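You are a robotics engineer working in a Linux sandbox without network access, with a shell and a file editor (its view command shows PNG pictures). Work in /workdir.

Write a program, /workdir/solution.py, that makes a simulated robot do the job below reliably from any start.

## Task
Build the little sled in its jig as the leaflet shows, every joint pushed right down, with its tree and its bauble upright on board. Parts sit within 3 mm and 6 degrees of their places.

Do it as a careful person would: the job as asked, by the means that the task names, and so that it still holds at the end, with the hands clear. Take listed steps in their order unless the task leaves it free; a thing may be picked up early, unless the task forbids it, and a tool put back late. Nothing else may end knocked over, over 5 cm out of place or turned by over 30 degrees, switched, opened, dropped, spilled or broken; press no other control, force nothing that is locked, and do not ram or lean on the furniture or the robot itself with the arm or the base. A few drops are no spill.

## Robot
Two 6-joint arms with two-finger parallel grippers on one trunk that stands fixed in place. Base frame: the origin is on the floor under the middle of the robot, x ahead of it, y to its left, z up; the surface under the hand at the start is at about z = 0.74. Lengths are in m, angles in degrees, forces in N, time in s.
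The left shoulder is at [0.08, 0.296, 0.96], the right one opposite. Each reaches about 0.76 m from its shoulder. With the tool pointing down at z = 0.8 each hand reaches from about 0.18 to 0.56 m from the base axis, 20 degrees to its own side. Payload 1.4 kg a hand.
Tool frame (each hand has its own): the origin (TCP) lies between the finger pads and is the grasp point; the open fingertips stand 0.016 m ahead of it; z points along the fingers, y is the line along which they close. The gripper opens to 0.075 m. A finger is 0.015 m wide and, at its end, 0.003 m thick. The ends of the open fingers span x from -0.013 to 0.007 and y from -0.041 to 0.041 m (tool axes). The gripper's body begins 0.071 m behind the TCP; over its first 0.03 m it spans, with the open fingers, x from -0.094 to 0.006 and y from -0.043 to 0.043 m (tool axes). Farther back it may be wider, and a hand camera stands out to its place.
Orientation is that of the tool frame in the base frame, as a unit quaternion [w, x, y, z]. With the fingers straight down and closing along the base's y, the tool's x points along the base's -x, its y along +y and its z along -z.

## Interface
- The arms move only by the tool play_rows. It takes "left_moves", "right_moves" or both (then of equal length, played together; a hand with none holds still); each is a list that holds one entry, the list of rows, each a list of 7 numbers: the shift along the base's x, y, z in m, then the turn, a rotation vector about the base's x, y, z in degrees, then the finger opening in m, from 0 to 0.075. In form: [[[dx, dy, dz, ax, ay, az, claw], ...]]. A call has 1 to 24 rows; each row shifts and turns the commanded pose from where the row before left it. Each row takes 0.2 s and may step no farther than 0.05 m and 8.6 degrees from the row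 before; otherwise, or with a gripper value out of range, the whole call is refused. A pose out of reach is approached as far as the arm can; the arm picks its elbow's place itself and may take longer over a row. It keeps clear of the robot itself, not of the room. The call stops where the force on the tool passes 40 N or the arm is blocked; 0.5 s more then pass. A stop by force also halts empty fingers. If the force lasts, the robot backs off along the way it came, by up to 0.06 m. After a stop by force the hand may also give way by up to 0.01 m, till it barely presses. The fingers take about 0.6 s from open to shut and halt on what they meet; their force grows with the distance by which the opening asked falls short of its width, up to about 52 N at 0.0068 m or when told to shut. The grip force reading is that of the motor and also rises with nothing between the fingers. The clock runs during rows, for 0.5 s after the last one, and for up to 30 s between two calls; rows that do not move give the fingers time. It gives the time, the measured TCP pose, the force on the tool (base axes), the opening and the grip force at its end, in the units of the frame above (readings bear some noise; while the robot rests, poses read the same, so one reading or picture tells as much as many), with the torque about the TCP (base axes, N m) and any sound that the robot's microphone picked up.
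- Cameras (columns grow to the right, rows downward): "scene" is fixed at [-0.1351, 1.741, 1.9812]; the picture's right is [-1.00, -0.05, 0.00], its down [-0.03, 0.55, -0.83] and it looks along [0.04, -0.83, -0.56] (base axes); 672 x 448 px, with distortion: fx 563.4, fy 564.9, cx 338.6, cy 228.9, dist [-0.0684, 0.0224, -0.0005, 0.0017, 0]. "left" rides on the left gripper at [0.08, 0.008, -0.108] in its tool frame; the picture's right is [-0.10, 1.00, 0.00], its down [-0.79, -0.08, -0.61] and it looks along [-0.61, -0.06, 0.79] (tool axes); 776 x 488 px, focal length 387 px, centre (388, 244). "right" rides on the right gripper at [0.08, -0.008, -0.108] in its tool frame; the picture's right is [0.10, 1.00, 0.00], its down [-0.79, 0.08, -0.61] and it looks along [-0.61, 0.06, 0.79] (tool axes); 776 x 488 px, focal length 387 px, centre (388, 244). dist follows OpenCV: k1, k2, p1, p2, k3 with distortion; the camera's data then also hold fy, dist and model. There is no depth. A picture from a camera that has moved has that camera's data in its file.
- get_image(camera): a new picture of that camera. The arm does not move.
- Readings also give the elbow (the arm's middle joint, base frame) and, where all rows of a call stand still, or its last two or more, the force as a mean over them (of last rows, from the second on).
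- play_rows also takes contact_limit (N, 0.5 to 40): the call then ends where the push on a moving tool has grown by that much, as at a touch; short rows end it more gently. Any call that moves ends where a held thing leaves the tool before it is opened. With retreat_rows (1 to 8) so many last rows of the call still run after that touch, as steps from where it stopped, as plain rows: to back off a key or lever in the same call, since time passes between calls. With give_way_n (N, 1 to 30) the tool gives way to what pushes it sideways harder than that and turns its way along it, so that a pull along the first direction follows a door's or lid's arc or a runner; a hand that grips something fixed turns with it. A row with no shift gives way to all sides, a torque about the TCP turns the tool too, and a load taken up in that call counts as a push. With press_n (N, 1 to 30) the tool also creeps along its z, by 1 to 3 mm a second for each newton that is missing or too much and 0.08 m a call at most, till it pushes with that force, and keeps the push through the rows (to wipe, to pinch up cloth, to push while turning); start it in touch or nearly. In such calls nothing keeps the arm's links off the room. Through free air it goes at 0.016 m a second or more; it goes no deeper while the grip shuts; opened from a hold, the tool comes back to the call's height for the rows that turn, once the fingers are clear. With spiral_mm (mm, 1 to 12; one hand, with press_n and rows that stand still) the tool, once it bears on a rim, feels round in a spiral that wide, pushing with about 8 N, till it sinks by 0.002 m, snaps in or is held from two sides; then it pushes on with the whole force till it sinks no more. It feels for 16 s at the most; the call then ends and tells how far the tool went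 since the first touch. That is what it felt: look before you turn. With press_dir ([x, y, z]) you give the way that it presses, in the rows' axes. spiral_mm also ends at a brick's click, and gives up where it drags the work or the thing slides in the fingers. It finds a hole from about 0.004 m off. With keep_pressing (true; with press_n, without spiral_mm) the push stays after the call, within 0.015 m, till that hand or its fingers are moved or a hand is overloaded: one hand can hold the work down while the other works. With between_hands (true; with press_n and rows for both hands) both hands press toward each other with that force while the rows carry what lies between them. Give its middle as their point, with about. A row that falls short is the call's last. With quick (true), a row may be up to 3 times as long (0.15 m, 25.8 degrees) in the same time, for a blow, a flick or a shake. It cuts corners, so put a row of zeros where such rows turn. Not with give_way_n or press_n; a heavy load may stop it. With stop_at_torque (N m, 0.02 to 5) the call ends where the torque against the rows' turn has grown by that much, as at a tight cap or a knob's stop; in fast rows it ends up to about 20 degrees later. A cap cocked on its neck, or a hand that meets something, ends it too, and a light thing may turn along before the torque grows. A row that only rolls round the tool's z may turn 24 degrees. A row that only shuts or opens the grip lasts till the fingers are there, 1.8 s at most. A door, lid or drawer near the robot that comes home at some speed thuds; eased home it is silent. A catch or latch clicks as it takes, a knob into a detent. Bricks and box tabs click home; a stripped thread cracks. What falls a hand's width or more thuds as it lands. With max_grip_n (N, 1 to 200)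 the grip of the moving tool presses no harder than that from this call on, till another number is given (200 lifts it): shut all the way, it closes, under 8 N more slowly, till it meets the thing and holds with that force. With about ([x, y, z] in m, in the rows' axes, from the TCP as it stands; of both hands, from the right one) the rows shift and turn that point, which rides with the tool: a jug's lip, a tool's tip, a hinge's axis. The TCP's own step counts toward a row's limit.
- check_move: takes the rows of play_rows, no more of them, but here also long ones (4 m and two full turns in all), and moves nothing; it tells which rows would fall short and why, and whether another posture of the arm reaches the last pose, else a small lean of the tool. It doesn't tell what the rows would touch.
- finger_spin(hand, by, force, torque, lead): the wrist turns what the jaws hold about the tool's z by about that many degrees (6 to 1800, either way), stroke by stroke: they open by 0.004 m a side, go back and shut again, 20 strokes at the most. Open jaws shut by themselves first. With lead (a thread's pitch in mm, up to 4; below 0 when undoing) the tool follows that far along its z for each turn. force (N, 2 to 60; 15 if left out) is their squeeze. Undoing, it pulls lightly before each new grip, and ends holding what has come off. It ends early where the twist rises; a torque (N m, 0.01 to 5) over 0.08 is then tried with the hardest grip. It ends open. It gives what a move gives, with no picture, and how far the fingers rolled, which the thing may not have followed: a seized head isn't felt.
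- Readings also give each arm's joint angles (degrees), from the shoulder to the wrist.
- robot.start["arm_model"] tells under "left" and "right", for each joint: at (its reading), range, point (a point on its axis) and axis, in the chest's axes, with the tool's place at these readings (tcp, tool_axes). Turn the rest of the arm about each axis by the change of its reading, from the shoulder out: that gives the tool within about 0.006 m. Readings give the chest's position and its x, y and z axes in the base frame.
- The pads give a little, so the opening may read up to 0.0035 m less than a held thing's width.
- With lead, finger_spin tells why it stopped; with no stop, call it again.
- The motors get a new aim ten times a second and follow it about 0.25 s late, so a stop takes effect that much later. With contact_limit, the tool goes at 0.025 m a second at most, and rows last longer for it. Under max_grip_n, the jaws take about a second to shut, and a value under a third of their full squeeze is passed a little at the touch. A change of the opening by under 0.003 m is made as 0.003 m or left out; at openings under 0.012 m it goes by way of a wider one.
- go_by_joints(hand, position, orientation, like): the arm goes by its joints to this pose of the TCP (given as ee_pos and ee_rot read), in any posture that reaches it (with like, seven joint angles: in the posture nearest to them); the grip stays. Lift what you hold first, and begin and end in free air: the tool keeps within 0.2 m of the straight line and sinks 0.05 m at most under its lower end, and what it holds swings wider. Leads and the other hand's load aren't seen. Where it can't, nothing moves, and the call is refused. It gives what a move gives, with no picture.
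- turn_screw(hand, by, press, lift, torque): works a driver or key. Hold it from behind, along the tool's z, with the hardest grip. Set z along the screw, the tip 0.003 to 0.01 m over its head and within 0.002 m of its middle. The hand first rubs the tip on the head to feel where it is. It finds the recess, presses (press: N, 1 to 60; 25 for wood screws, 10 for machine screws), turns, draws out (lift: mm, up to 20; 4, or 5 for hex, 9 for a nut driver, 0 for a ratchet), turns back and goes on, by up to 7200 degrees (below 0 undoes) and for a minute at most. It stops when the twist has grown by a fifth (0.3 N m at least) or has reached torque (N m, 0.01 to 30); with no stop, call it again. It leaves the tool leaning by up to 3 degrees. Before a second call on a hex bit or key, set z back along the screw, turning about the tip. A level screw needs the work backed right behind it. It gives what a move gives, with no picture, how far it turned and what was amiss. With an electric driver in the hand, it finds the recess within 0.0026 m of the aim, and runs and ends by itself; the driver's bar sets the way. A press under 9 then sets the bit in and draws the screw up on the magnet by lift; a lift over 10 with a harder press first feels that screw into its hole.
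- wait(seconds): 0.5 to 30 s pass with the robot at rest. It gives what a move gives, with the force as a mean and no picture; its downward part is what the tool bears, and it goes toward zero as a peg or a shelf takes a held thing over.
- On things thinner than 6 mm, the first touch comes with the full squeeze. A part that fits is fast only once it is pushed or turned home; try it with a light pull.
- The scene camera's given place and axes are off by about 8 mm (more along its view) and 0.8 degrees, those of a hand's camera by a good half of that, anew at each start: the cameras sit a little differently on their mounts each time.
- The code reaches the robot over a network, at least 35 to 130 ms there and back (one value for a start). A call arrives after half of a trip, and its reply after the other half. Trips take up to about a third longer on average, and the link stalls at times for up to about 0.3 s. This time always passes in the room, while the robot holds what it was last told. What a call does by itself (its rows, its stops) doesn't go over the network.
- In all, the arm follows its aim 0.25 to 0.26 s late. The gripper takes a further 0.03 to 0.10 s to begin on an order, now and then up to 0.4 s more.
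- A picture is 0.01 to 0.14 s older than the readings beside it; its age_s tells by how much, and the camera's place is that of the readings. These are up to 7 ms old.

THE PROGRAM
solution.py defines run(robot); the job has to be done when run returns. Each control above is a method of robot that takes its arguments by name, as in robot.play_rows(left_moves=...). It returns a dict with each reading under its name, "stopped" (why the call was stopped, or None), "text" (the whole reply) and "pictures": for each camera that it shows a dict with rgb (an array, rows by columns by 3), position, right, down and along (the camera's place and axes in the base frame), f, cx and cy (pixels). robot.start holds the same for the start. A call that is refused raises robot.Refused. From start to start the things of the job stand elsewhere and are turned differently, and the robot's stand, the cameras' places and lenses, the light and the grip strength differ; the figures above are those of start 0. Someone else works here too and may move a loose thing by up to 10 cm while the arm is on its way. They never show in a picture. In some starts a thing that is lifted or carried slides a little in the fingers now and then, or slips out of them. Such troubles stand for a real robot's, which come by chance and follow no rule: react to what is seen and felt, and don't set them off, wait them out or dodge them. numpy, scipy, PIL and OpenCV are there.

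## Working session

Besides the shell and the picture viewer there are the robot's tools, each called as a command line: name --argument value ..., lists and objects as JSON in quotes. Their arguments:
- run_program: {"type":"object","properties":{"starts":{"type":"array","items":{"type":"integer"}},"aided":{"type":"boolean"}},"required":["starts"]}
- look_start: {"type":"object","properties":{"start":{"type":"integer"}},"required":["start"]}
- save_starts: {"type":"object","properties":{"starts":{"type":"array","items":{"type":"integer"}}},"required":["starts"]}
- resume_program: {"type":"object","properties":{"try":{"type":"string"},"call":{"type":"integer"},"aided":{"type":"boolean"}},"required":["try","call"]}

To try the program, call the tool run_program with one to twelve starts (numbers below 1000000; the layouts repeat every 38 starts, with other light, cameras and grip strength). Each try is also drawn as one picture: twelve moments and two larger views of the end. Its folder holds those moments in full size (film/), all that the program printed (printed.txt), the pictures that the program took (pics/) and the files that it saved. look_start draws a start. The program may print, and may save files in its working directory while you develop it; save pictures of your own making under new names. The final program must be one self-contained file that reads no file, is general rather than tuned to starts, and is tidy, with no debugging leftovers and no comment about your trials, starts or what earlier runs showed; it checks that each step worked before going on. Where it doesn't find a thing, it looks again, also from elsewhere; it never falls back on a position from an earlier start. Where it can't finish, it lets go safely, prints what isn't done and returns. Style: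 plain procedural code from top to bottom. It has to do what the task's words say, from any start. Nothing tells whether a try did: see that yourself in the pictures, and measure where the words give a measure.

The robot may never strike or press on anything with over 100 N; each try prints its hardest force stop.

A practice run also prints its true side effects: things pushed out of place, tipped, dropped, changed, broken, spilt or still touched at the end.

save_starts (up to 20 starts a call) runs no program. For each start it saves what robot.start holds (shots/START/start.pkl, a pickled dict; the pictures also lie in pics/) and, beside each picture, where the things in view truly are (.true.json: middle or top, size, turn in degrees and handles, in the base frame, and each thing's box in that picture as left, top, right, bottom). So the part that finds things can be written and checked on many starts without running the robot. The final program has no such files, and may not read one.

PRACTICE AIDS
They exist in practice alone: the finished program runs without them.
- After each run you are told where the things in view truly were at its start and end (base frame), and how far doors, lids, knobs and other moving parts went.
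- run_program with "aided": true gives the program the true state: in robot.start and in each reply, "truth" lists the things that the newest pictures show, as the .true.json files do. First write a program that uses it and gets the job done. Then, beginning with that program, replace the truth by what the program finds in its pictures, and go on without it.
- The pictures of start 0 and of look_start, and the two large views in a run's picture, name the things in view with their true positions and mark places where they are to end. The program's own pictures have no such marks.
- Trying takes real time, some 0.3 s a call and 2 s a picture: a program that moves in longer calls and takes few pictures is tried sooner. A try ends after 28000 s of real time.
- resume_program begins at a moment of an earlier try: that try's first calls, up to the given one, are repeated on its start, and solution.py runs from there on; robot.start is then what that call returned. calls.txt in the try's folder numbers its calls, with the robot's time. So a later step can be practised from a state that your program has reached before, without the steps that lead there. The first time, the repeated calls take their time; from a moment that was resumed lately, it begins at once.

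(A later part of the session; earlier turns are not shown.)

```bash
cd /workdir && cat src/p4*.py src/p5*.py
```

```text
# ---------------------------------------------------------------- keeping clear

TRUNK = np.array([[(-0.3, -0.42, 0), (0.172, 0.42, 0.858)], [(-0.3, -0.08, 0), (0, 0.08, 2)]])
ARM_GAP, PATH_GAP = 0.065, 0.025


def moved_balls(T, balls):
    """Balls (centre, radius) carried by one pose or by a stack of poses."""
    centres = balls[:, :3] @ np.swapaxes(T[..., :3, :3], -1, -2) + T[..., None, :3, 3]
    return np.concatenate([centres, np.broadcast_to(balls[:, 3:], (*centres.shape[:-1], 1))], -1)


def shape_balls(shape, T):
    balls = np.c_[shape["point"][::5], np.full(len(shape["point"][::5]), MM)]
    return moved_balls(T, np.r_[balls, [[0, 0, 0, shape["ball"]]]] if "ball" in shape else balls)


def hand_balls(hand):
    """The gripper with what it holds, in the grip's frame."""
    arm = ARMS[hand]
    balls, held = gripper_balls(max(arm["width"], arm["claw"])), THINGS.get(arm["holds"])
    return np.r_[balls, shape_balls(held["shape"], held["in_hand"])] if held else balls


def link_balls(hand, q):
    """The shoulder's foot and the upper arm (9 balls), then the forearm."""
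    frames = joint_frames(hand, q)
    shoulder, elbow, wrist = frames[1:4, :3, 3]
    centres = np.r_[np.linspace(shoulder - (0.01, 0, 0.1), shoulder, 3), np.linspace(shoulder, elbow, 6),
                    np.linspace(apply(frames[2], (0, 0, 0.06)), wrist, 6)]
    return moved_balls(STATE["base"], np.c_[centres, np.full(15, 0.045)])


def arm_balls(hand, q=None):
    q = ARMS[hand]["joints"] if q is None else q
    return np.r_[link_balls(hand, q), moved_balls(true_pose(hand, q, ARMS[hand]["bias"]), hand_balls(hand))]


def ball_gap(first, second):
    return (cdist(first[:, :3], second[:, :3]) - first[:, 3:] - second[:, 3]).min()


def clearance(balls, names=None):
    """Least distance of each set of balls from the table, the trunk and the things that stand about."""
    P = balls[..., :3].reshape(-1, 3)
    in_base = apply(inv(STATE["base"]), P)
    distance = np.min([P[:, 2], *[norm(in_base - in_base.clip(*box)) for box in TRUNK]], 0)
    for name in THINGS if names is None else names:
        if not THINGS[name]["hand"]:
            distance = np.minimum(distance, distance_to(THINGS[name]["shape"], THINGS[name]["T"], P, 0.075))
    return (distance.reshape(balls.shape[:-1]) - balls[..., 3]).min(-1)


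def path_is_clear(hand, postures, others, caution):
    """Whether an even swing through the postures keeps off the room, the arm itself and the given balls."""
    steps = np.concatenate([np.linspace(a, b, int(abs(b - a).max() / 2.5) + 2) for a, b in zip(postures, postures[1:])])
    carried, bias = hand_balls(hand), ARMS[hand]["bias"]
    links = np.array([link_balls(hand, q) for q in steps])
    hands = moved_balls(np.array([true_pose(hand, q, bias) for q in steps]), carried)
    room = clearance(np.concatenate([links[:, 9:], hands], 1))
    way = np.r_[0, np.cumsum(norm(np.diff(hands[:, 0, :3], axis=0)))]
    need = np.minimum(room[0] + 0.15 * way, room[-1] + 0.15 * (way[-1] - way)).clip(0, PATH_GAP) * caution - 2 * MM
    if (room < need).any():
        return False
    for limit, gaps in ((0.005, [ball_gap(a[:9], b[::3]) for a, b in zip(links, hands)]),
                        (ARM_GAP, [ball_gap(np.r_[a, b[::3]], others) for a, b in zip(links, hands)])):
        if min(gaps) < min(limit, gaps[0] - MM, max(gaps[-1] - MM, limit - 0.01)):
            return False
    return True


def raised(hand, T, lift):
    """The posture for T lifted by so much, or as far as the arm can; the wrist gives way for the rest."""
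    q = posture_for(hand, shifted(T, UP * lift))
    return q.clip(LIMITS[:, 0] + 2, LIMITS[:, 1] - 2)


def route(hand, T, others):
    """Postures that take the hand to T without touching anything, or None."""
    arm, dice = ARMS[hand], np.random.default_rng(0)
    start, end = arm["joints"], posture_for(hand, T)
    if ball_gap(arm_balls(hand, end), others) < ARM_GAP - 0.012:
        return None
    ways = [[]]
    for height in (0.12, 0.17, 0.22, 0.28):
        ways.append([raised(hand, pose_, height - pose_[2, 3]) for pose_ in (arm["T"], T) if pose_[2, 3] < height])
    for _ in range(25):
        way = ways[dice.integers(2, 5)]
        via = (start + end) / 2 + dice.normal(0, 12, 6) + (0, -25, 10, 0, 0, 0)
        ways.append(way[:1] + [via.clip(LIMITS[:, 0] + 5, LIMITS[:, 1] - 5)] + way[1:])
    for caution, some in ((1, ways[:5]), (0.7, ways), (0.35, ways[:12])):
        for way in some:
            if path_is_clear(hand, [start, *way, end], others, caution):
                return [*way, end]
    return None


def parking_pose(hand):
    side = 1 if hand == "left" else -1
    return STATE["base"] @ pose((0.3, 0.42 * side, 1.0), turn(z=25 * side) @ turn(y=-10) @ DOWNWARD)


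def draw_back(hand):
    """Moves a hand that has come too near the other arm straight away from it, if there is room."""
    mine, others = arm_balls(hand), arm_balls(other_than(hand))
    nearness = np.exp(-(cdist(mine[:, :3], others[:, :3]) - mine[:, 3:] - others[:, 3]) / 0.015)
    way = unit(nearness.sum(1) @ mine[:, :3] - nearness.sum(0) @ others[:, :3])
    T = shifted(ARMS[hand]["T"], 0.04 * unit(np.r_[way[:2], max(way[2], 0)]))
    if clearance(moved_balls(T, hand_balls(hand))) > 0.005:
        glide(hand, T)


def travel(hand, T, may_park=True):
    """Brings the hand to T through free air; the other hand makes room if need be."""
    arm, other = ARMS[hand], other_than(hand)
    for _ in range(3):
        if arm["adrift"]:
            resync(hand)
        way = route(hand, T, arm_balls(other))
        stopped = swing_through(hand, way) if way else "no way"
        if not stopped or arm["holds"] and not holding(hand):
            return not stopped
        if way or not may_park: note("travel", hand, stopped)
        if arm["adrift"]:
            resync(hand)
            draw_back(hand)
        if may_park:
            may_park = False
            travel(other, parking_pose(other), False)
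        elif not way:
            break
    return False


# ---------------------------------------------------------------- places to look from

DOWNWARD = np.diag([-1.0, 1, -1])


def viewpoint(hand, target, bearing, dip, distance):
    """The grip's pose from which its camera has the target in the free half of its picture."""
    sight = turn(z=bearing) @ turn(y=dip)[:, 0]
    R = turn(z=bearing) @ turn(y=dip - 71.4) @ DOWNWARD
    return pose(target - sight * distance - R @ ARMS[hand]["camera"][:3, 3], R)


def viewpoints(hand, target, bearing, dip, others):
    """Clear poses that show the target, nearest first to the wanted bearing and dip."""
    wishes = [(abs(turned) / 25 + abs(tilted) / 12 + abs(distance - 0.33) / 0.06, bearing + turned, dip + tilted, distance)
              for turned in range(-90, 91, 15) for tilted in (0, 10, 20, 30) for distance in (0.28, 0.33, 0.39, 0.46)]
    poses = np.array([viewpoint(hand, target, *wish[1:]) for wish in sorted(wishes)])
    postures, margins = rough_joints(hand, poses)
    for T, q in zip(poses[margins > 4], postures[margins > 4]):
        balls = arm_balls(hand, q)
        if clearance(balls[9:]) > PATH_GAP and ball_gap(balls, others) > ARM_GAP + 0.01 and ball_gap(balls[:9], balls[15:]) > 0.01:
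            yield T

# ---------------------------------------------------------------- choosing grasps
# A pinch is a point of a part, the axis along which the fingers close on it, the width there and a cost.

X, Y = np.eye(3)[:2]
PINCHES = {
    "runner": [((POST, 0, 34), Y, 8, 0), ((-POST, 0, 34), Y, 8, 2), ((-POST, 0, 43), X, 26, 3), ((BACK_POST - 18.5, 0, 43), X, 62.2, 4)],
    "bearer": [((0, 0, 15), X, 8, 0), ((0, 0, 27), Y, 8, 2)],
    "wide slat": [((0, 0, 3), Y, 32, 0)],
    "narrow slat": [((0, 0, 3), Y, 20, 0)],
    "backrest": [((0, 0, 64), X, 8, 0), ((0, 35, 55), X, 8, 2), ((0, -35, 55), X, 8, 2)],
    "tow bar": [((0, 0, 0), turn(y=a) @ X, 13.2, 0) for a in (0, -15, 15, -30, 30)],
    "tree": [((0, 0, 28), Y, 28, 0)],
    "bauble": [((0, 0, 0), Y, 45, 0)],
}
FLIP = turn(z=180)
SPINS = [turn(z=a) for a in range(0, 360, 10)]
SYMMETRIES = {
    "runner": [turn()], "backrest": [turn()], "bearer": [turn(), FLIP], "tree": SPINS, "bauble": SPINS,
    "wide slat": [turn(), turn(x=180)], "narrow slat": [turn(), FLIP, turn(x=180), turn(y=180)],
    "tow bar": [turn(y=a) @ R for a in (0, 90, 180, 270) for R in (turn(), FLIP)],
}
# How a part can rest on the table: the height of its origin, its turn and the cost of leaving it so.
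RESTS = {
    "runner": [(4, turn(x=90), 0), (4, turn(x=-90), 0), (0, turn(), 3)],
    "bearer": [(0, turn(), 0), (4, turn(y=90), 1), (4, turn(y=-90), 1)],
    "wide slat": [(0, turn(), 0)], "narrow slat": [(0, turn(), 0)], "tow bar": [(7.9, turn(), 0)],
    "backrest": [(4, turn(y=90), 0), (4, turn(y=-90), 0), (0, turn(), 4)],
    "tree": [(18.1, turn(y=101.5), 0), (0, turn(), 12)],
    "bauble": [(BALL, turn(), 0), (BALL, turn(y=100), 1)],
}
CLAW_ROOM, HOVER, MOVE_COST = 0.012, 0.045, 8


def grasps_of(kind):
    """All grasps of a kind of part: the grip's poses in the part's frame, the widths and the costs."""
    if "grasps" not in SHAPES[kind]:
        poses, widths, costs = [], [], []
        for point, axis, width, cost in PINCHES[kind]:
            square = unit(UP - axis * axis[2])
            for angle, side, (beyond, shallow) in product(range(0, 360, 5), (1, -1), BITES):
                ahead = turn(*axis * angle) @ square
                R = np.c_[np.cross(side * axis, ahead), side * axis, ahead]
                poses.append(pose(np.array(point) * MM + ahead * (beyond - 16) * MM, R))
                widths.append(width * MM)
                costs.append(cost + shallow)
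        poses, widths, costs = np.array(poses), np.array(widths), np.array(costs)
        fits = np.zeros(len(poses), bool)
        for width in set(widths):
            balls = moved_balls(poses[widths == width], gripper_balls(width + 2 * MM))
            fits[widths == width] = (distance_to(SHAPES[kind], np.eye(4), balls[..., :3].reshape(-1, 3), 0.04)
                                     .reshape(balls.shape[:2]) > balls[..., 3]).all(1)
        SHAPES[kind]["grasps"] = poses[fits], widths[fits], costs[fits]
    return SHAPES[kind]["grasps"]


BITES = ((10, 0), (6, 0.4), (2, 1.2), (0, 2.5), (-2, 4))


def twins(kind, T):
    """The poses in which a part looks just as it does at T."""
    middle = pose(UP * 3 * MM * ("slat" in kind))
    if SYMMETRIES[kind] is SPINS and abs(T[2, 2]) < 0.97:
        T = T @ pose(R=turn(z=heading(T[2, :2])))
    return np.array([T @ middle @ pose(R=R) @ inv(middle) for R in SYMMETRIES[kind]])


def way_out(G):
    """The direction in which open fingers leave a grasp: upward, square to their closing axis."""
    return unit(UP - G[..., :3, 1] * G[..., 2:3, 1])


def grasp_costs(kind, places, obstacles):
    """For each hand and grasp of a part at any of the places: the cost, infinite where it won't do, and the place."""
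    grasps, widths, _ = grasps_of(kind)
    G = places[:, None] @ grasps
    slope, lean = np.degrees(np.arcsin(abs(G[..., 2, 1]).clip(0, 1))), np.degrees(np.arccos((-G[..., 2, 2]).clip(-1, 1)))
    costs = np.full((2, *lean.shape), np.inf)
    k = (slope < (35 if kind == "tow bar" else 20)) & (lean < 85)
    for h, hand in enumerate(HANDS):
        above = G[k] + pose(UP * 0.025, np.zeros((3, 3))) - pose(R=np.zeros((3, 3)))
        margin = np.minimum(rough_joints(hand, G[k])[1], rough_joints(hand, above)[1])
        costs[h][k] = np.where(margin > 2.5, 8 / margin.clip(1), np.inf) + (lean[k] / 32) ** 2 + (slope[k] / 15) ** 2
    for width in set(widths):
        k = np.isfinite(costs).any(0) & (widths == width)
        balls = moved_balls(G[k], gripper_balls(min(width + CLAW_ROOM, OPEN)))
        room, out = (balls[..., 2] - balls[..., 3]).min(-1) + 0.7 * MM, np.c_[way_out(G[k]), np.zeros(k.sum())]
        for lift in (0, 0.012, 0.028) if obstacles else ():
            left = room > MM
            room[left] = np.minimum(room[left], clearance(balls[left] + out[left, None] * lift, obstacles))
        costs[:, k] += np.where(room > MM, 2 * MM / room.clip(MM), np.inf)
    return costs.min(1).ravel(), places[np.tile(costs.argmin(1), 1).ravel()]


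def resting_places(name):
    """Poses on free stretches of the table in which the part could be left to take a new grasp."""
    kind, others = THINGS[name]["kind"], [n for n in THINGS if n != name]
    spots = free_spots(others, norm(np.subtract(*bounds_of(SHAPES[kind]))) / 2 + 0.025)
    return [(pose((*spot[:2], height * MM), turn(z=yaw) @ R) @ pose(-middle_of(kind) * (R.T @ UP == 0)), cost)
            for spot in spots for height, R, cost in RESTS[kind] for yaw in range(0, 360, 20)]


def middle_of(kind):
    return np.mean(bounds_of(SHAPES[kind]), 0)


def plan_move(name, goals, dislike, directly=False):
    """The next move toward one of the goals (pose, cost): hand, grasp, the part's pose before and after,
    and whether that is the goal. Where no single grasp serves well, the part is first set down elsewhere."""
    kind, others = THINGS[name]["kind"], [n for n in THINGS if n != name]
    grasps, widths, base = grasps_of(kind)
    base = np.tile(base, 2) + dislike
    start, start_place = grasp_costs(kind, twins(kind, THINGS[name]["T"]), others)
    ends = [grasp_costs(kind, twins(kind, T), others) for T, _ in goals]
    end_costs = np.array([costs + cost for (costs, _), (_, cost) in zip(ends, goals)])
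    end = end_costs.min(0) + base
    best = int(np.argmin(start + end))
    total, place, final = (start + end)[best], ends[end_costs[:, best].argmin()][1][best], True
    if total > start.min() + end.min() + MOVE_COST + 2 and np.isfinite(start.min() + end.min()) and not directly:
        rests = resting_places(name)
        table = np.array([grasp_costs(kind, twins(kind, T), ())[0] for T, _ in rests]).reshape(len(rests), len(end))
        stay = np.array([cost for _, cost in rests]) + MOVE_COST
        onward = (table + end).min(1) + stay
        useful = np.argsort(onward)[:40]
        onward = np.minimum(onward, np.min([(table + table[r] + base).min(1) + onward[r] for r in useful], 0, initial=np.inf) + stay)
        for r in np.argsort((start + base + table).min(1) + onward)[:6]:
            costs, places = grasp_costs(kind, twins(kind, rests[r][0]), others)
            g = int(np.argmin(start + base + costs))
            if (start + base + costs)[g] + onward[r] < total:
                total, best, place, final = (start + base + costs)[g] + onward[r], g, places[g], False
    if not np.isfinite(total):
        return None
    g = best % len(grasps)
    return {"hand": HANDS[best // len(grasps)], "grasp": grasps[g], "width": widths[g], "from": start_place[best],
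            "to": place, "final": final, "cost": total}
```

```bash
cd /workdir && python3 dev/n.py 49 40 1040 1275 150
```

```text
1040 drive [6.3 -0.8 -9.7] 1 [0.4 0.8 -0.6] [0.1 0.2 -0.1] [-0.4 1.4 -0.2] [0.5 -1.4 1.1] [0.1 0.1 0.3] 0.72
1043 straighten 0 [0.4 0.6 -0.7] [0.2 0.3 -0.1] [-0.4 1.4 -0.2] [0.7 -1.7 1.2] [0.2 0.0 0.3] 0.73
1055 sled r2(-0.0 -0.0 -0.1 -2.4 -0.1 -0.0|0.9) r1(-0.0 0.0 -0.1 -2.0 -0.0 -0.0|0.9) b1(-0.2 1.4 -0.1 0.0 0.3 -0.1|0.8) b2(-0.2 1.3 -0.1 -0.0 0.7 0.0|
1055 FAULT [] ['tow bar']
1055 bauble plan ('right', True, '4.3', '45') [16.4 -1.3 90.6 7.0 -39.6 19.2]
1058 pick bauble 0.79 [-1.2 -2.4 -0.1 -3.2 -1.2 0.1] [2.0 6.0 47.9 4.1 0.8 -0.1]
1061 pick bauble 0.75 [-0.5 -2.3 -0.1 2.0 3.2 0.1] [0.5 -3.5 18.8 -5.3 -4.2 -0.2]
1067 pick bauble 0.75 [-0.4 -2.4 -0.1 7.5 12.4 0.1] [-0.8 1.9 0.0 -5.5 -8.8 -0.1]
1070 width 0.0439 9.6 [-0.4 -0.1 -1.3 0.2 0.1 0.2]
1078 held bauble 0.70 [1.9 0.2 1.5 1.4 -20.7 -0.9]
1078 TROUBLE badly held
1082 held bauble 0.88 [-0.0 -0.4 -0.1 -4.2 0.3 1.5]
1086 over bauble 0.87 miss [1.0 -1.2 0.4 -3.9 2.5 0.1]
1090 down [0.2 1.0 0.8 0.2 -0.3 -0.1]
1096 bauble plan ('left', True, '4.3', '45') [16.4 1.3 90.6 -7.0 -39.6 -19.2]
1100 pick bauble 0.89 [3.6 -4.4 -0.2 1.4 6.1 -0.1] [-2.0 4.8 50.8 -1.6 -6.0 -0.1]
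1108 pick bauble 0.20 [3.3 -6.3 -0.0 62.5 21.2 -3.7] [-5.4 18.6 20.4 -60.5 -16.2 6.8]
1113 TROUBLE blocked
1113 bauble plan ('right', True, '4.8', '45') [11.8 0.0 91.7 -0.0 -55.0 -0.0]
1117 pick bauble 0.09 [1.5 0.5 -0.0 51.5 -1.9 0.3] [-3.0 4.0 51.6 -51.5 1.4 -0.1]
1117 TROUBLE moved
1123 SEARCH [-43.4 -7.2 -0.3 63.6 29.7 -58.8] 0.591
1123 bauble plan ('right', False, '16.6', '45') [-159.2 -389.1 28.4 -7.0 8.3 79.8]
1126 pick bauble 0.82 [-0.2 -0.1 -1.0 -3.4 -7.7 0.0] [-0.1 -4.6 51.1 3.1 7.5 -0.0]
1128 pick bauble 0.80 [0.5 0.3 -1.1 4.7 -4.5 -0.4] [-3.4 0.1 17.7 -8.7 -2.6 0.0]
1135 pick bauble 0.64 [0.3 0.6 -1.0 -11.1 -3.0 -0.2] [0.3 -3.3 -0.2 15.7 -1.6 0.2]
1138 width 0.0439 13.2 [-0.4 1.1 -1.0 -0.0 -0.2 0.1]
1144 held bauble 0.73 [-0.1 -1.5 -1.3 -18.7 6.0 -3.4]
1149 over bauble 0.61 miss [-1.0 -0.8 -0.3 14.6 -9.9 0.0]
1153 down [-0.3 -0.5 -0.3 -0.0 0.1 0.2]
1159 bauble plan ('right', True, '12.6', '45') [22.7 -15.2 90.1 64.3 -54.0 83.8]
1163 pick bauble 0.15 [-2.9 5.7 -0.0 0.0 0.0 0.0] [6.2 0.1 47.9 -0.1 -0.3 0.7]
1163 TROUBLE moved
1169 SEARCH [1.7 -12.7 -1.1 -18.8 -76.4 -62.5] 0.591
1169 bauble plan ('right', True, '8.7', '45') [21.6 -9.2 89.4 60.2 -50.5 86.0]
1173 pick bauble 0.67 [-1.0 -0.6 -1.0 -4.0 -10.8 -0.9] [-0.2 4.2 46.9 3.7 11.4 1.7]
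1176 pick bauble 0.86 [-0.1 -0.8 -1.3 -2.5 -3.6 -0.5] [-7.6 2.8 19.3 -1.2 -6.7 -0.4]
1180 pick bauble 0.79 [0.3 -0.6 -1.4 -5.4 -10.2 -0.5] [0.3 -0.9 2.0 3.0 6.8 -0.2]
1187 TROUBLE blocked
1187 bauble plan ('right', True, '13.5', '45') [21.6 -8.9 90.2 56.0 -47.0 87.9]
1190 pick bauble 0.78 [-0.7 0.7 -1.1 1.1 2.3 0.1] [2.6 -0.8 44.7 -1.6 -4.1 0.6]
1192 pick bauble 0.89 [-0.9 0.6 -1.2 0.4 0.5 0.1] [0.7 0.2 20.4 0.7 1.6 0.3]
1201 TROUBLE blocked
1201 bauble plan ('right', False, '16.9', '45') [-159.2 -390.6 28.5 2.6 4.5 -60.0]
1205 pick bauble 0.76 [0.1 1.5 -0.1 11.0 -2.5 0.0] [0.8 -0.8 39.3 -9.4 1.5 -0.7]
1207 pick bauble 0.86 [0.2 2.4 -0.0 13.1 -2.4 -0.1] [0.8 -0.5 19.6 -2.6 0.0 0.4]
1210 pick bauble 0.57 [0.5 3.6 0.2 6.0 0.1 -0.2] [0.3 -2.9 -1.7 7.2 -2.6 0.0]
1212 width 0.0442 8.7 [-0.0 -0.1 -0.3 0.3 -0.4 0.0]
1219 held bauble 0.57 [0.3 -2.2 0.5 -24.3 3.4 -1.8]
1224 over bauble 0.63 miss [1.0 -1.0 1.9 -14.3 13.0 -0.3]
1230 down [0.9 -0.4 -1.0 0.0 -0.2 -0.0]
1236 bauble plan ('right', False, '17.0', '45') [-158.9 -391.0 28.4 5.2 9.1 -59.8]
1239 pick bauble 0.86 [-3.2 7.8 -0.7 7.1 0.1 -0.1] [2.2 -6.0 43.7 -7.0 0.6 0.0]
1241 pick bauble 0.77 [-3.3 7.8 -0.7 5.9 0.2 -0.0] [-0.7 -1.2 21.1 0.7 -0.5 0.3]
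1246 pick bauble 0.61 [-3.0 7.9 -0.8 6.0 4.9 -0.4] [-1.2 -0.5 -0.4 -0.3 -4.7 0.2]
1248 width 0.0439 11.8 [-0.0 -0.2 -0.7 0.1 0.1 -0.0]
1253 held bauble 0.72 [1.8 -0.0 -1.2 -1.8 -10.0 -0.4]
1257 over bauble 0.76 miss [1.1 -0.9 -0.9 13.7 -8.5 0.2]
1260 down [-0.7 0.4 -1.2 -0.2 0.2 0.0]
1269 FIN ['bauble not fitted'] 3113
```

```bash
cd /workdir && cat src/p6*.py src/p7*.py
```

```text
# ---------------------------------------------------------------- finding things
# Many poses of a shape are scored against the colours and the edges of several views at once; the
# best ones are fitted and then judged by how well their edges and colours match.

WOODEN, REDDISH, BLUISH, WHITE, GOLDEN, BARE = range(6)
COLOUR_OF = np.array([WOODEN, WOODEN, WOODEN, WOODEN, REDDISH, BLUISH, WHITE, GOLDEN, BARE, WHITE])
HOLDERS = {"jig": 16, "rack": 11, "slat rest": 13, "ornament rack": 16}
GOOD = {"leaflet": 0.45, "rack": 0.5, "slat rest": 0.45, "bauble": 0.4, "tree": 0.62, "bearer": 0.7, "tow bar": 0.55, "backrest": 0.55}
SEATS = {
    "runner": ("rack", [at(2.4, -40, 4), at(2.4, -85, 4)]),
    "bearer": ("rack", [at(-15, 42, 4), at(-85, 42, 4)]),
    "backrest": ("rack", [at(65, 42, 4)]),
    "slat rest": ("wide slat", [at(0, 0, -13)]),
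    "tree": ("ornament rack", [at(0, -40, 5)]),
}


def ramp(x, low, high):
    return np.clip((x - low) / (high - low), 0, 1)


def sample(view, points):
    """Rows and columns of points (camera frame) in a picture, and which of them are in sight."""
    uv = pixels(view, points).clip(-1, 2000) + 0.5
    rows, columns = view["free"].shape
    v, u = uv[..., 1].astype(int).clip(0, rows - 1), uv[..., 0].astype(int).clip(0, columns - 1)
    return v, u, (points[..., 2] > 0.05) & (uv > 0).all(-1) & (uv < (columns, rows)).all(-1) & view["free"][v, u]


def table_grid(step, low=(0.2, -0.75), high=(0.8, 0.55)):
    """Points of the table's plane, in the world frame."""
    x, y = np.meshgrid(*[np.arange(a, b, step) for a, b in zip(low, high)])
    return apply(STATE["base"], np.c_[x.ravel(), y.ravel(), np.full(x.size, TABLE)]) * (1, 1, 0)


def study(view):
    """Adds to a view how much each pixel has of each colour, and its distance from edges of each direction."""
    if "colours" in view:
        return view
    logs, arm = np.log(cv2.GaussianBlur(view["rgb"], (0, 0), 0.8) + np.float32(8)), ARMS[view["hand"]]
    v, u, seen = sample(view, apply(inv(camera_of(view)), table_grid(0.005, (0.25, -0.4), (0.65, 0.45))))
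    grey = logs[v[seen], u[seen]]
    grey = grey[(abs(grey[:, 0] - grey[:, 2] + 0.1) < 0.3) & (abs(grey[:, 0] - grey[:, 1]) < 0.2) & (grey[:, 1] > 4)]
    if len(grey) > 200 or "grey" not in arm:
        arm["grey"] = np.median(grey, 0) if len(grey) else np.full(3, 4.8)
    r, g, b = np.moveaxis(logs - arm["grey"], -1, 0)
    red, dull = ramp(r - g, 0.55, 0.8), 1 - ramp(np.maximum(abs(r - b), abs(r - g) * 2), 0.12, 0.25)
    weight = (dull * (abs(g) < 0.3)).astype(np.float32)
    light = g - cv2.blur(g.astype(np.float32) * weight, (91, 91)) / (cv2.blur(weight, (91, 91)) + 0.02)
    view["colours"] = (255 * np.array([
        ramp(r - b, 0.15, 0.35) * ramp(g - b, 0.03, 0.15) * (1 - red), red, ramp(b - r, 0.1, 0.35),
        ramp(2 * light + r - g, 0.08, 0.3) * (1 - ramp(abs(r - b), 0.3, 0.45)),
        ramp(2 * g - b - r, 0.14, 0.24) * ramp(g - b, 0.28, 0.4) * ramp(r - g, 0.05, 0.1),
        dull * ramp(light, -0.5, -0.3) * (1 - ramp(light, 0.15, 0.3))])).astype(np.uint8)
    if "leaflet" in THINGS:
        outline = apply(inv(camera_of(view)) @ THINGS["leaflet"]["T"], SHAPES["leaflet"]["point"] * 1.04 - X * 6 * MM)
        outline = pixels(view, outline[outline[:, 2] > 0.03]).astype(np.int32)
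        if len(outline) > 2:
            cv2.fillConvexPoly(view["colours"][WHITE], cv2.convexHull(outline), 50)
    dx, dy = (cv2.Sobel(view["smooth"] * 400, cv2.CV_32F, *order) for order in ((1, 0), (0, 1)))
    channel = np.argmax(dx ** 2 + dy ** 2, -1)[..., None]
    dx, dy = (np.take_along_axis(d, channel, -1)[..., 0] for d in (dx, dy))
    edge = (cv2.Canny(dx.astype(np.int16), dy.astype(np.int16), 25, 55, L2gradient=True) > 0) & view["free"]
    direction = np.arctan2(dx, -dy) / np.pi * 8
    view["edges"] = np.array([cv2.distanceTransform((~(edge & (abs((direction - k + 4) % 8 - 4) < 0.85))).astype(np.uint8),
                                                    cv2.DIST_L2, 3).clip(0, 60) * 4 for k in range(8)], np.uint8)
    return view


def colour_spots(shape, count):
    """Points just inside a shape, with their colours."""
    points, colours = shape["point"] - (shape["a"] + shape["b"]) * 1.8 * MM, COLOUR_OF[shape["finish"][:, 0]]
    if PAPER in shape["finish"]:
        low = shape["point"][:, 2] < 0.04
        outside = (shape["point"] + shape["b"] * 8 * MM)[low] - X * 6 * MM
        points = np.r_[(shape["point"] - shape["b"] * 4 * MM)[low], outside]
        colours = np.repeat([WHITE, BARE], low.sum())
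    if "ball" in shape:
        points, colours = unit(np.random.default_rng(0).normal(size=(count, 3))) * shape["ball"] * 0.95, np.full(count, BLUISH)
    k = np.linspace(0, len(points) - 1, count).astype(int)
    return points[k], colours[k]


def carried(T, vectors, shift=1):
    return vectors.astype(np.float32) @ np.swapaxes(T[:, :3, :3], 1, 2) + T[:, None, :3, 3] * shift


def colour_score(shape, poses, views, count):
    points, colours = colour_spots(shape, count)
    total, seen_total = np.zeros(len(poses)), 0.4 * count
    for view in views:
        v, u, seen = sample(view, carried((inv(camera_of(view)) @ poses).astype(np.float32), points))
        total, seen_total = total + (view["colours"][colours, v, u] * seen).sum(1) / 255, seen_total + seen.sum(1)
    return total / seen_total


def edge_score(shape, poses, views, count, slack):
    k = np.linspace(0, len(shape["point"]) - 1, count).astype(int)
    total, seen_total = np.zeros(len(poses)), 0.25 * count
    for view in views:
        T = (inv(camera_of(view)) @ poses).astype(np.float32)
        if "ball" in shape:
            P, along, _ = ball_outline(shape["ball"], T[:, :3, 3], count)
            v, u, seen = sample(view, P)
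        else:
            P, along = carried(T, shape["point"][k]), carried(T, shape["along"][k], 0)
            sees_a, sees_b = ((carried(T, shape[face][k], 0) * P).sum(-1) < 0 for face in "ab")
            v, u, seen = sample(view, P)
            seen &= np.where(shape["kind"][k] == SMOOTH, sees_a ^ sees_b, sees_a | sees_b)
        d = along[..., :2] - P[..., :2] * along[..., 2:] / P[..., 2:].clip(0.01)
        direction = np.round(np.arctan2(d[..., 1], d[..., 0]) / np.pi * 8).astype(int) % 8
        miss = view["edges"][direction, v, u] / (4 * (0.7 + slack * view["f"] / P[..., 2].clip(0.05)))
        total, seen_total = total + (np.exp(-0.5 * miss ** 2) * seen).sum(1), seen_total + seen.sum(1)
    return total / seen_total


def score(shape, poses, views, count, slack):
    views = [view for view in views if sample(view, apply(inv(camera_of(view)) @ poses[0], shape["point"]))[2].any()
             or sample(view, apply(inv(camera_of(view)), poses[:, :3, 3]))[2].any()]
    parts = [colour_score(shape, some, views, count // 2).clip(0, 0.6) *
             (0.2 + edge_score(shape, some, views, count, slack))
             for some in np.array_split(poses, len(poses) // 4000 + 1)]
    return np.concatenate(parts)


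def best_views(views, point, count):
    """The views that show most of the surroundings of a point, from nearest."""
    around = point + np.array(list(product((-0.04, 0, 0.04), (-0.04, 0, 0.04), (0, 0.02))))
    local = [apply(inv(camera_of(view)), around) for view in views]
    worth = [sample(view, P)[2].mean() / max(norm(P).mean(), 0.25) for view, P in zip(views, local)]
    return [views[i] for i in np.argsort(worth)[::-1][:count] if worth[i] > 0]


def bare_share(views, points):
    """How much like bare table each point looks, in the view where it does most."""
    best = np.zeros(len(points))
    for view in views:
        v, u, seen = sample(view, apply(inv(camera_of(view)), points))
        best = np.maximum(best, cv2.blur(study(view)["colours"][BARE], (5, 5))[v, u] * seen / 255)
    return best


def table_spots(views, step, reach):
    """The points of the table within reach of a stretch that is seen bare, and not behind the leaflet."""
    coarse, spots = table_grid(0.01), table_grid(step)
    if "leaflet" in THINGS:
        behind = lambda P: (apply(inv(THINGS["leaflet"]["T"]), P) * (-1, 1, 0)).T
        coarse, spots = (P[(behind(P)[0] > 0) | (abs(behind(P)[1]) > 0.21)] for P in (coarse, spots))
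    bare = coarse[bare_share(views, coarse) > 0.8]
    bare = bare[cKDTree(bare).query_ball_point(bare, 0.021, return_length=True) >= 8]
    return spots[cKDTree(bare).query(spots)[0] < reach]


def support_under(points):
    height = np.zeros(len(points))
    for name, top in HOLDERS.items():
        if name in THINGS:
            local, (low, high) = apply(inv(THINGS[name]["T"]), points), bounds_of(SHAPES[name])
            height[((local > low) & (local < high))[:, :2].all(1)] = top * MM
    return height


def rests_to_try(kind):
    if kind == "bauble":
        return [(BALL, turn()), (BALL + 12.5, turn())]
    if kind in ("wide slat", "narrow slat"):
        return [(0, turn()), (13, turn())]
    return [(height, R) for height, R, _ in RESTS.get(kind, [(0, turn(), 0)])][:2 if kind == "bearer" else None]


def poses_to_try(kind, views, spots, turn_step):
    """Resting poses over the spots at which the views show the thing's colour."""
    points, colours = colour_spots(SHAPES[kind], 200)
    k = norm(points - points.mean(0)).argmin()
    anchor, poses = points[k] * (kind != "bauble"), []
    masks = [cv2.dilate(view["colours"][colours[k]], np.ones((9, 9))) for view in views]
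    for height, R in rests_to_try(kind):
        places = spots + UP * (height * MM + (R @ anchor)[2])
        total, seen_total = 0, 0.3
        for view, mask in zip(views, masks):
            v, u, seen = sample(view, apply(inv(camera_of(view)), places))
            total, seen_total = total + mask[v, u] / 255 * seen, seen_total + seen
        places = places[total / seen_total > 0.5]
        upright = SYMMETRIES.get(kind) is SPINS and R[2, 2] > 0.99
        half = kind in ("narrow slat", "tow bar", "bearer") and R[2, 2] > 0.99
        for yaw in np.arange(0, 180 if half else 360, 360 if upright else turn_step):
            T = np.tile(pose(R=turn(z=yaw) @ R), (len(places), 1, 1))
            T[:, :3, 3] = places - T[:, :3, :3] @ anchor
            poses.append(T)
    return np.concatenate(poses)


def jittered(T, middle, sd, dice, count=250):
    moves = np.tile(np.eye(4), (count, 1, 1))
    steps = dice.normal(size=(count, 6)) * sd * (np.arange(count) > 0)[:, None]
    moves[:, :3, :3] = Rotation.from_rotvec(steps[:, 3:], degrees=True).as_matrix()
    centre = apply(T, middle)
    moves[:, :3, 3] = steps[:, :3] + centre - moves[:, :3, :3] @ centre
    return moves @ T


def alike(kind, A, B, within):
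    """Whether two poses of a shape put it in much the same place."""
    points = SHAPES[kind]["point"][::7]
    return cdist(apply(A, points), apply(B, points)).min(1).max() < within + 3 * MM


def overlapping(kind, poses, count, depth):
    """At which of the poses a thing of this kind would stick in something else."""
    inner = carried(poses, colour_spots(SHAPES[kind], count)[0])
    inside = np.zeros(inner.shape[:2], bool)
    for thing in THINGS.values():
        if not thing["hand"]:
            inside |= distance_to(thing["shape"], thing["T"], inner.reshape(-1, 3), 0.005).reshape(inside.shape) < -depth
    return inside.mean(1) > 0.12


def best_poses(kind, poses, views, slack, count, freedom):
    """The best few distinct poses, each polished by trying its neighbours."""
    shape, dice, found = SHAPES[kind], np.random.default_rng(0), []
    if len(poses) > 3000:
        poses = poses[np.argsort(-score(shape, poses, views, 24, slack * 1.3))[:6000]]
    if len(poses) > 10:
        poses = poses[~overlapping(kind, poses, 16, 0)][:3000]
    for T in poses[np.argsort(-score(shape, poses, views, 120, slack))[:150]] if len(poses) else ():
        if len(found) < count and not any(alike(kind, T, other, 2 * slack) for other in found):
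            found.append(T)
    for i, T in enumerate(found):
        near = best_views(views, apply(T, middle_of(kind)), 5)
        for share in (1, 0.6, 0.3, 0.15) if near else ():
            tries = jittered(found[i], middle_of(kind) * (kind != "bauble"), freedom * share, dice)
            found[i] = tries[score(shape, tries, near, 120, slack * share).argmax()]
    return found


def capped(T, views, within=180):
    """A bauble's pose, turned so that its cap lies where the views show gold."""
    dice = np.random.default_rng(0)
    cap = np.array([(x, y, z) for z in (23, 26, 29) for x, y in arc(0, 0, 4.5, 0, 300, 6)]) * MM
    points, weights = np.r_[cap, cap * (2, 2, 1)], np.repeat([1, -0.6], len(cap))
    for angle in (within / 2, 8, 3):
        tries = jittered(T, np.zeros(3), spread(0, 0, 0, angle), dice, 2000 if angle > 20 else 200)
        total = -1e-4 * np.degrees(np.arccos((tries[:, :3, 2] @ T[:3, 2]).clip(-1, 1))) - 99 * (tries[:, 2, 2] < -0.6)
        for view in views:
            M = inv(camera_of(view)) @ tries
            P, centre = carried(M, points), M[:, None, :3, 3]
            v, u, seen = sample(view, P)
            seen &= (((P - centre) * unit(P)).sum(-1) < 0) | (norm(np.cross(centre, unit(P))) > BALL * MM)
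            total = total + ((study(view)["colours"][GOLDEN, v, u] / 255 - 0.15 * (weights > 0)) * seen) @ weights
        T = tries[total.argmax()]
    return T


def judge(name, kind, T, views, sd, stages=NEAR):
    """Fits one guess and says how good it is, from 0 to 1; the views stay as they were."""
    near = [dict(view) for view in best_views(views, apply(T, middle_of(kind)), 4)]
    add_thing(name, kind, T, sd)
    share, count = fit(near, [name], FINE if kind == "bauble" else stages)[name] if near else (0, 0)
    if kind == "bauble":
        THINGS[name]["T"] = capped(THINGS[name]["T"], near)
    thing = THINGS.pop(name)
    bad = overlapping(kind, thing["T"][None], 150, -0.5 * MM)[0]
    colour = colour_score(thing["shape"], thing["T"][None], near, 100)[0] if near else 0
    return share * count / (count + 10) * ramp(colour, 0.1, 0.45) * (not bad), thing["T"]


def find(name, kind, views, poses, slack=3 * MM, count=4, freedom=spread(3, 4, 0, 0), sd=spread(4, 4, 1, 1)):
    """Looks for a thing at the given poses and enters it if the pictures bear it out."""
    upright = poses[:, 2, 2] > 0.9
    guesses = [T for some in (poses[upright], poses[~upright]) for T in best_poses(kind, some, views, slack, count, freedom)]
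    quality, T = max([judge(name, kind, T, views, sd) for T in guesses], key=lambda r: r[0], default=(0, None))
    STATE["quality"] = quality
    if quality > GOOD.get(kind, 0.65):
        add_thing(name, kind, T, sd)
        THINGS[name]["quality"] = quality
    return name in THINGS

# ---------------------------------------------------------------- taking stock

PARTS = {"runner": 2, "bearer": 2, "wide slat": 1, "narrow slat": 2, "backrest": 1, "tow bar": 1, "tree": 1, "bauble": 1}
FIXED = spread(0, 0)


def grip_by_jig(view):
    """The grip's pose relative to the jig, from one view and an arm that is not calibrated yet; or None."""
    poses = poses_to_try("jig", [study(view)], table_grid(0.012), 6)
    guesses = [T @ flip for T in best_poses("jig", poses, [view], 7 * MM, 4, spread(8, 4, 12, 2))
               for flip in (at(), at(-6, yaw=180)) if (T @ flip)[0, 0] > 0]
    quality, T = max([judge("jig", "jig", T, [view], spread(30, 6), WIDE) for T in guesses], key=lambda r: r[0], default=(0, None))
    if quality < 0.8:
        return None
    add_thing("jig", "jig", T, FIXED)
    fit([view], ["jig"], WIDE)
    del THINGS["jig"]
    return inv(T) @ view["T"]


def calibrate(sightings):
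    """Places the robot relative to the jig, and finds the arms' biases, from views with the grips' poses."""
    size = PASSING.start

    def misses(x):
        STATE["base"] = inv(pose((x[0], x[1], TABLE), turn(z=x[2])))
        for i, hand in enumerate(HANDS):
            ARMS[hand]["bias"] = np.r_[x[3 + i * size:][:size], np.zeros(6)] * BIAS_SD
        return np.concatenate([x[3:], *[twist_of(inv(true_pose(view["hand"], view["joints"], ARMS[view["hand"]]["bias"])) @ T)
                                        / spread(1.5, 0.4) for view, T in sightings]])

    view, T = sightings[0]
    jig = inv(STATE["base"]) @ view["T"] @ inv(T)
    misses(least_squares(misses, np.r_[jig[:2, 3], heading(jig[:, 0]), np.zeros(2 * size)], x_scale="jac", max_nfev=15).x)
    add_thing("jig", "jig", at(), FIXED)


def learn_from(views, names):
    """Goes through the views in their order and learns the arms' biases anew from the named things."""
    for hand, arm in ARMS.items():
        arm["covariance"], last = np.diag(BIAS_SD ** 2), arm["joints"]
        mine = [view for view in views if view["hand"] == hand]
        for view in sorted(mine, key=lambda v: -len(edges_in_sight(v, "jig", {"jig": at()}, {})[0])):
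            forget(hand, last, view["joints"])
            last, result = view["joints"], fit([expect(view)], names, WIDE)
            count = sum(n for _, n in result.values())
            if count > 80 and sum(share * n for share, n in result.values()) > 0.7 * count:
                learn(view)
            else:
                expect(view)
        forget(hand, last, arm["joints"])
        arm["T"] = true_pose(hand, arm["joints"], arm["bias"])


def names_of(kind):
    return [kind if PARTS.get(kind, 1) == 1 else f"{kind} {i + 1}" for i in range(PARTS.get(kind, 1))]


def find_on_table(name, kind, views, spots):
    """Looks for a thing in its holder's seats, then on the table at the spots."""
    holder, seats = SEATS.get(kind, (None, ()))
    seats = THINGS[holder]["T"] @ np.array(seats) if holder in THINGS else np.zeros((0, 4, 4))
    if find(name, kind, views, seats) and THINGS[name]["quality"] > 0.78:
        return True
    THINGS.pop(name, None)
    spots = spots if kind in ("bauble", "wide slat", "narrow slat") and "slat rest" in THINGS else spots[support_under(spots) == 0]
    return find(name, kind, views, np.r_[seats, poses_to_try(kind, views, spots, 12 if kind == "tree" else 6)])


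def find_askew(name, kind, views, spots):
    """Looks for a part that has come to lie on other things or leans on them."""
    poses = np.concatenate([poses_to_try(kind, views, spots[::2] + UP * height, 12) for height in (0.008, 0.017, 0.035, 0.065)])
    return len(poses) > 0 and find(name, kind, views, poses, 5 * MM, 6, spread(5, 6, 6, 12), spread(5, 6))


def take_stock(views, first=True):
    """Enters whatever the views show and is not known yet."""
    if "leaflet" not in THINGS:
        poses = np.array([at(x, y, 0, yaw) for x in range(110, 290, 8) for y in range(-120, 121, 8) for yaw in range(-15, 16, 2)])
        find("leaflet", "leaflet", views, poses, 5 * MM, 3, spread(5, 1.5, 0, 0))
        print('leaflet', round(STATE['quality'], 2), end=' ')
        for view in views:
            del view["colours"]
    wide, close = table_spots(views, 0.008, 0.12), table_spots(views, 0.005, 0.05)
    for kind in ("rack", "ornament rack", "wide slat", "narrow slat", "slat rest", "runner", "backrest", "bearer", "tow bar", "bauble", "tree"):
        if kind == "tow bar" and first:
            names = [name for name in THINGS if name != "leaflet"]
            fit(views, names)
            for name in names[1:]:
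                THINGS[name]["sd"] = spread(1, 0.5, 0.3, 0.2)
            learn_from(views, names)
        for name in names_of(kind):
            if name not in THINGS:
                t0 = time.time()
                find_on_table(name, kind, views, wide if kind in ("rack", "wide slat", "narrow slat") else close)
                print(name[:4], '%.2f/%.0fs' % (STATE['quality'], time.time() - t0), end=' ')


def watch_from(hand, x, y, z, yaw, pitch):
    side = 1 if hand == "left" else -1
    return STATE["base"] @ pose((x, y * side, TABLE + z), turn(z=yaw * side) @ turn(y=-pitch) @ DOWNWARD)


def survey():
    """Looks over the table with both hands, calibrates them on the jig and enters what is there."""
    views = [look(hand) for hand in HANDS]
    for hand in HANDS:
        play(hand, [], claw=0.012, rest=1)
        swing_through(hand, [posture_for(hand, parking_pose(hand))])
    for hand in HANDS:
        for place in ((0.31, 0.38, 0.24, -15, -5), (0.4, 0.38, 0.25, -25, 5), (0.47, 0.33, 0.24, 0, 22),
                      (0.45, 0.1, 0.24, -10, 22), (0.38, 0.11, 0.25, 0, 5), (0.31, 0.12, 0.24, 0, -6)):
            swing_through(hand, [posture_for(hand, watch_from(hand, *place))])
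            views.append(look(hand))
        swing_through(hand, [posture_for(hand, parking_pose(hand))])
        fit_camera_mount(hand, [view for view in views if view["hand"] == hand][::2])
    sightings = [(view, grip_by_jig(expect(view))) for view in views]
    calibrate([(view, T) for view, T in sightings if T is not None])
    learn_from(views, ["jig"])
    take_stock(views)
    STATE["views"] = views


def free_spots(others, radius):
    """A few places on the bare table, well apart, with so much room around them."""
    spots = table_grid(0.02, (0.26, -0.6), (0.62, 0.5))
    around = spots[:, None] + np.c_[disc(0, 0, radius * 0.8), np.zeros(24)][::2]
    bare = bare_share(STATE["views"], around.reshape(-1, 3)).reshape(len(spots), -1).min(1) > 0.5
    room = np.min([distance_to(THINGS[name]["shape"], THINGS[name]["T"], spots + UP * 3 * MM, 0.15) for name in others], 0)
    chosen = []
    for spot in sorted(spots[bare & (room > radius)], key=norm):
        if all(norm(spot - other) > 0.09 for other in chosen):
            chosen.append(spot)
    return chosen[:5]
```

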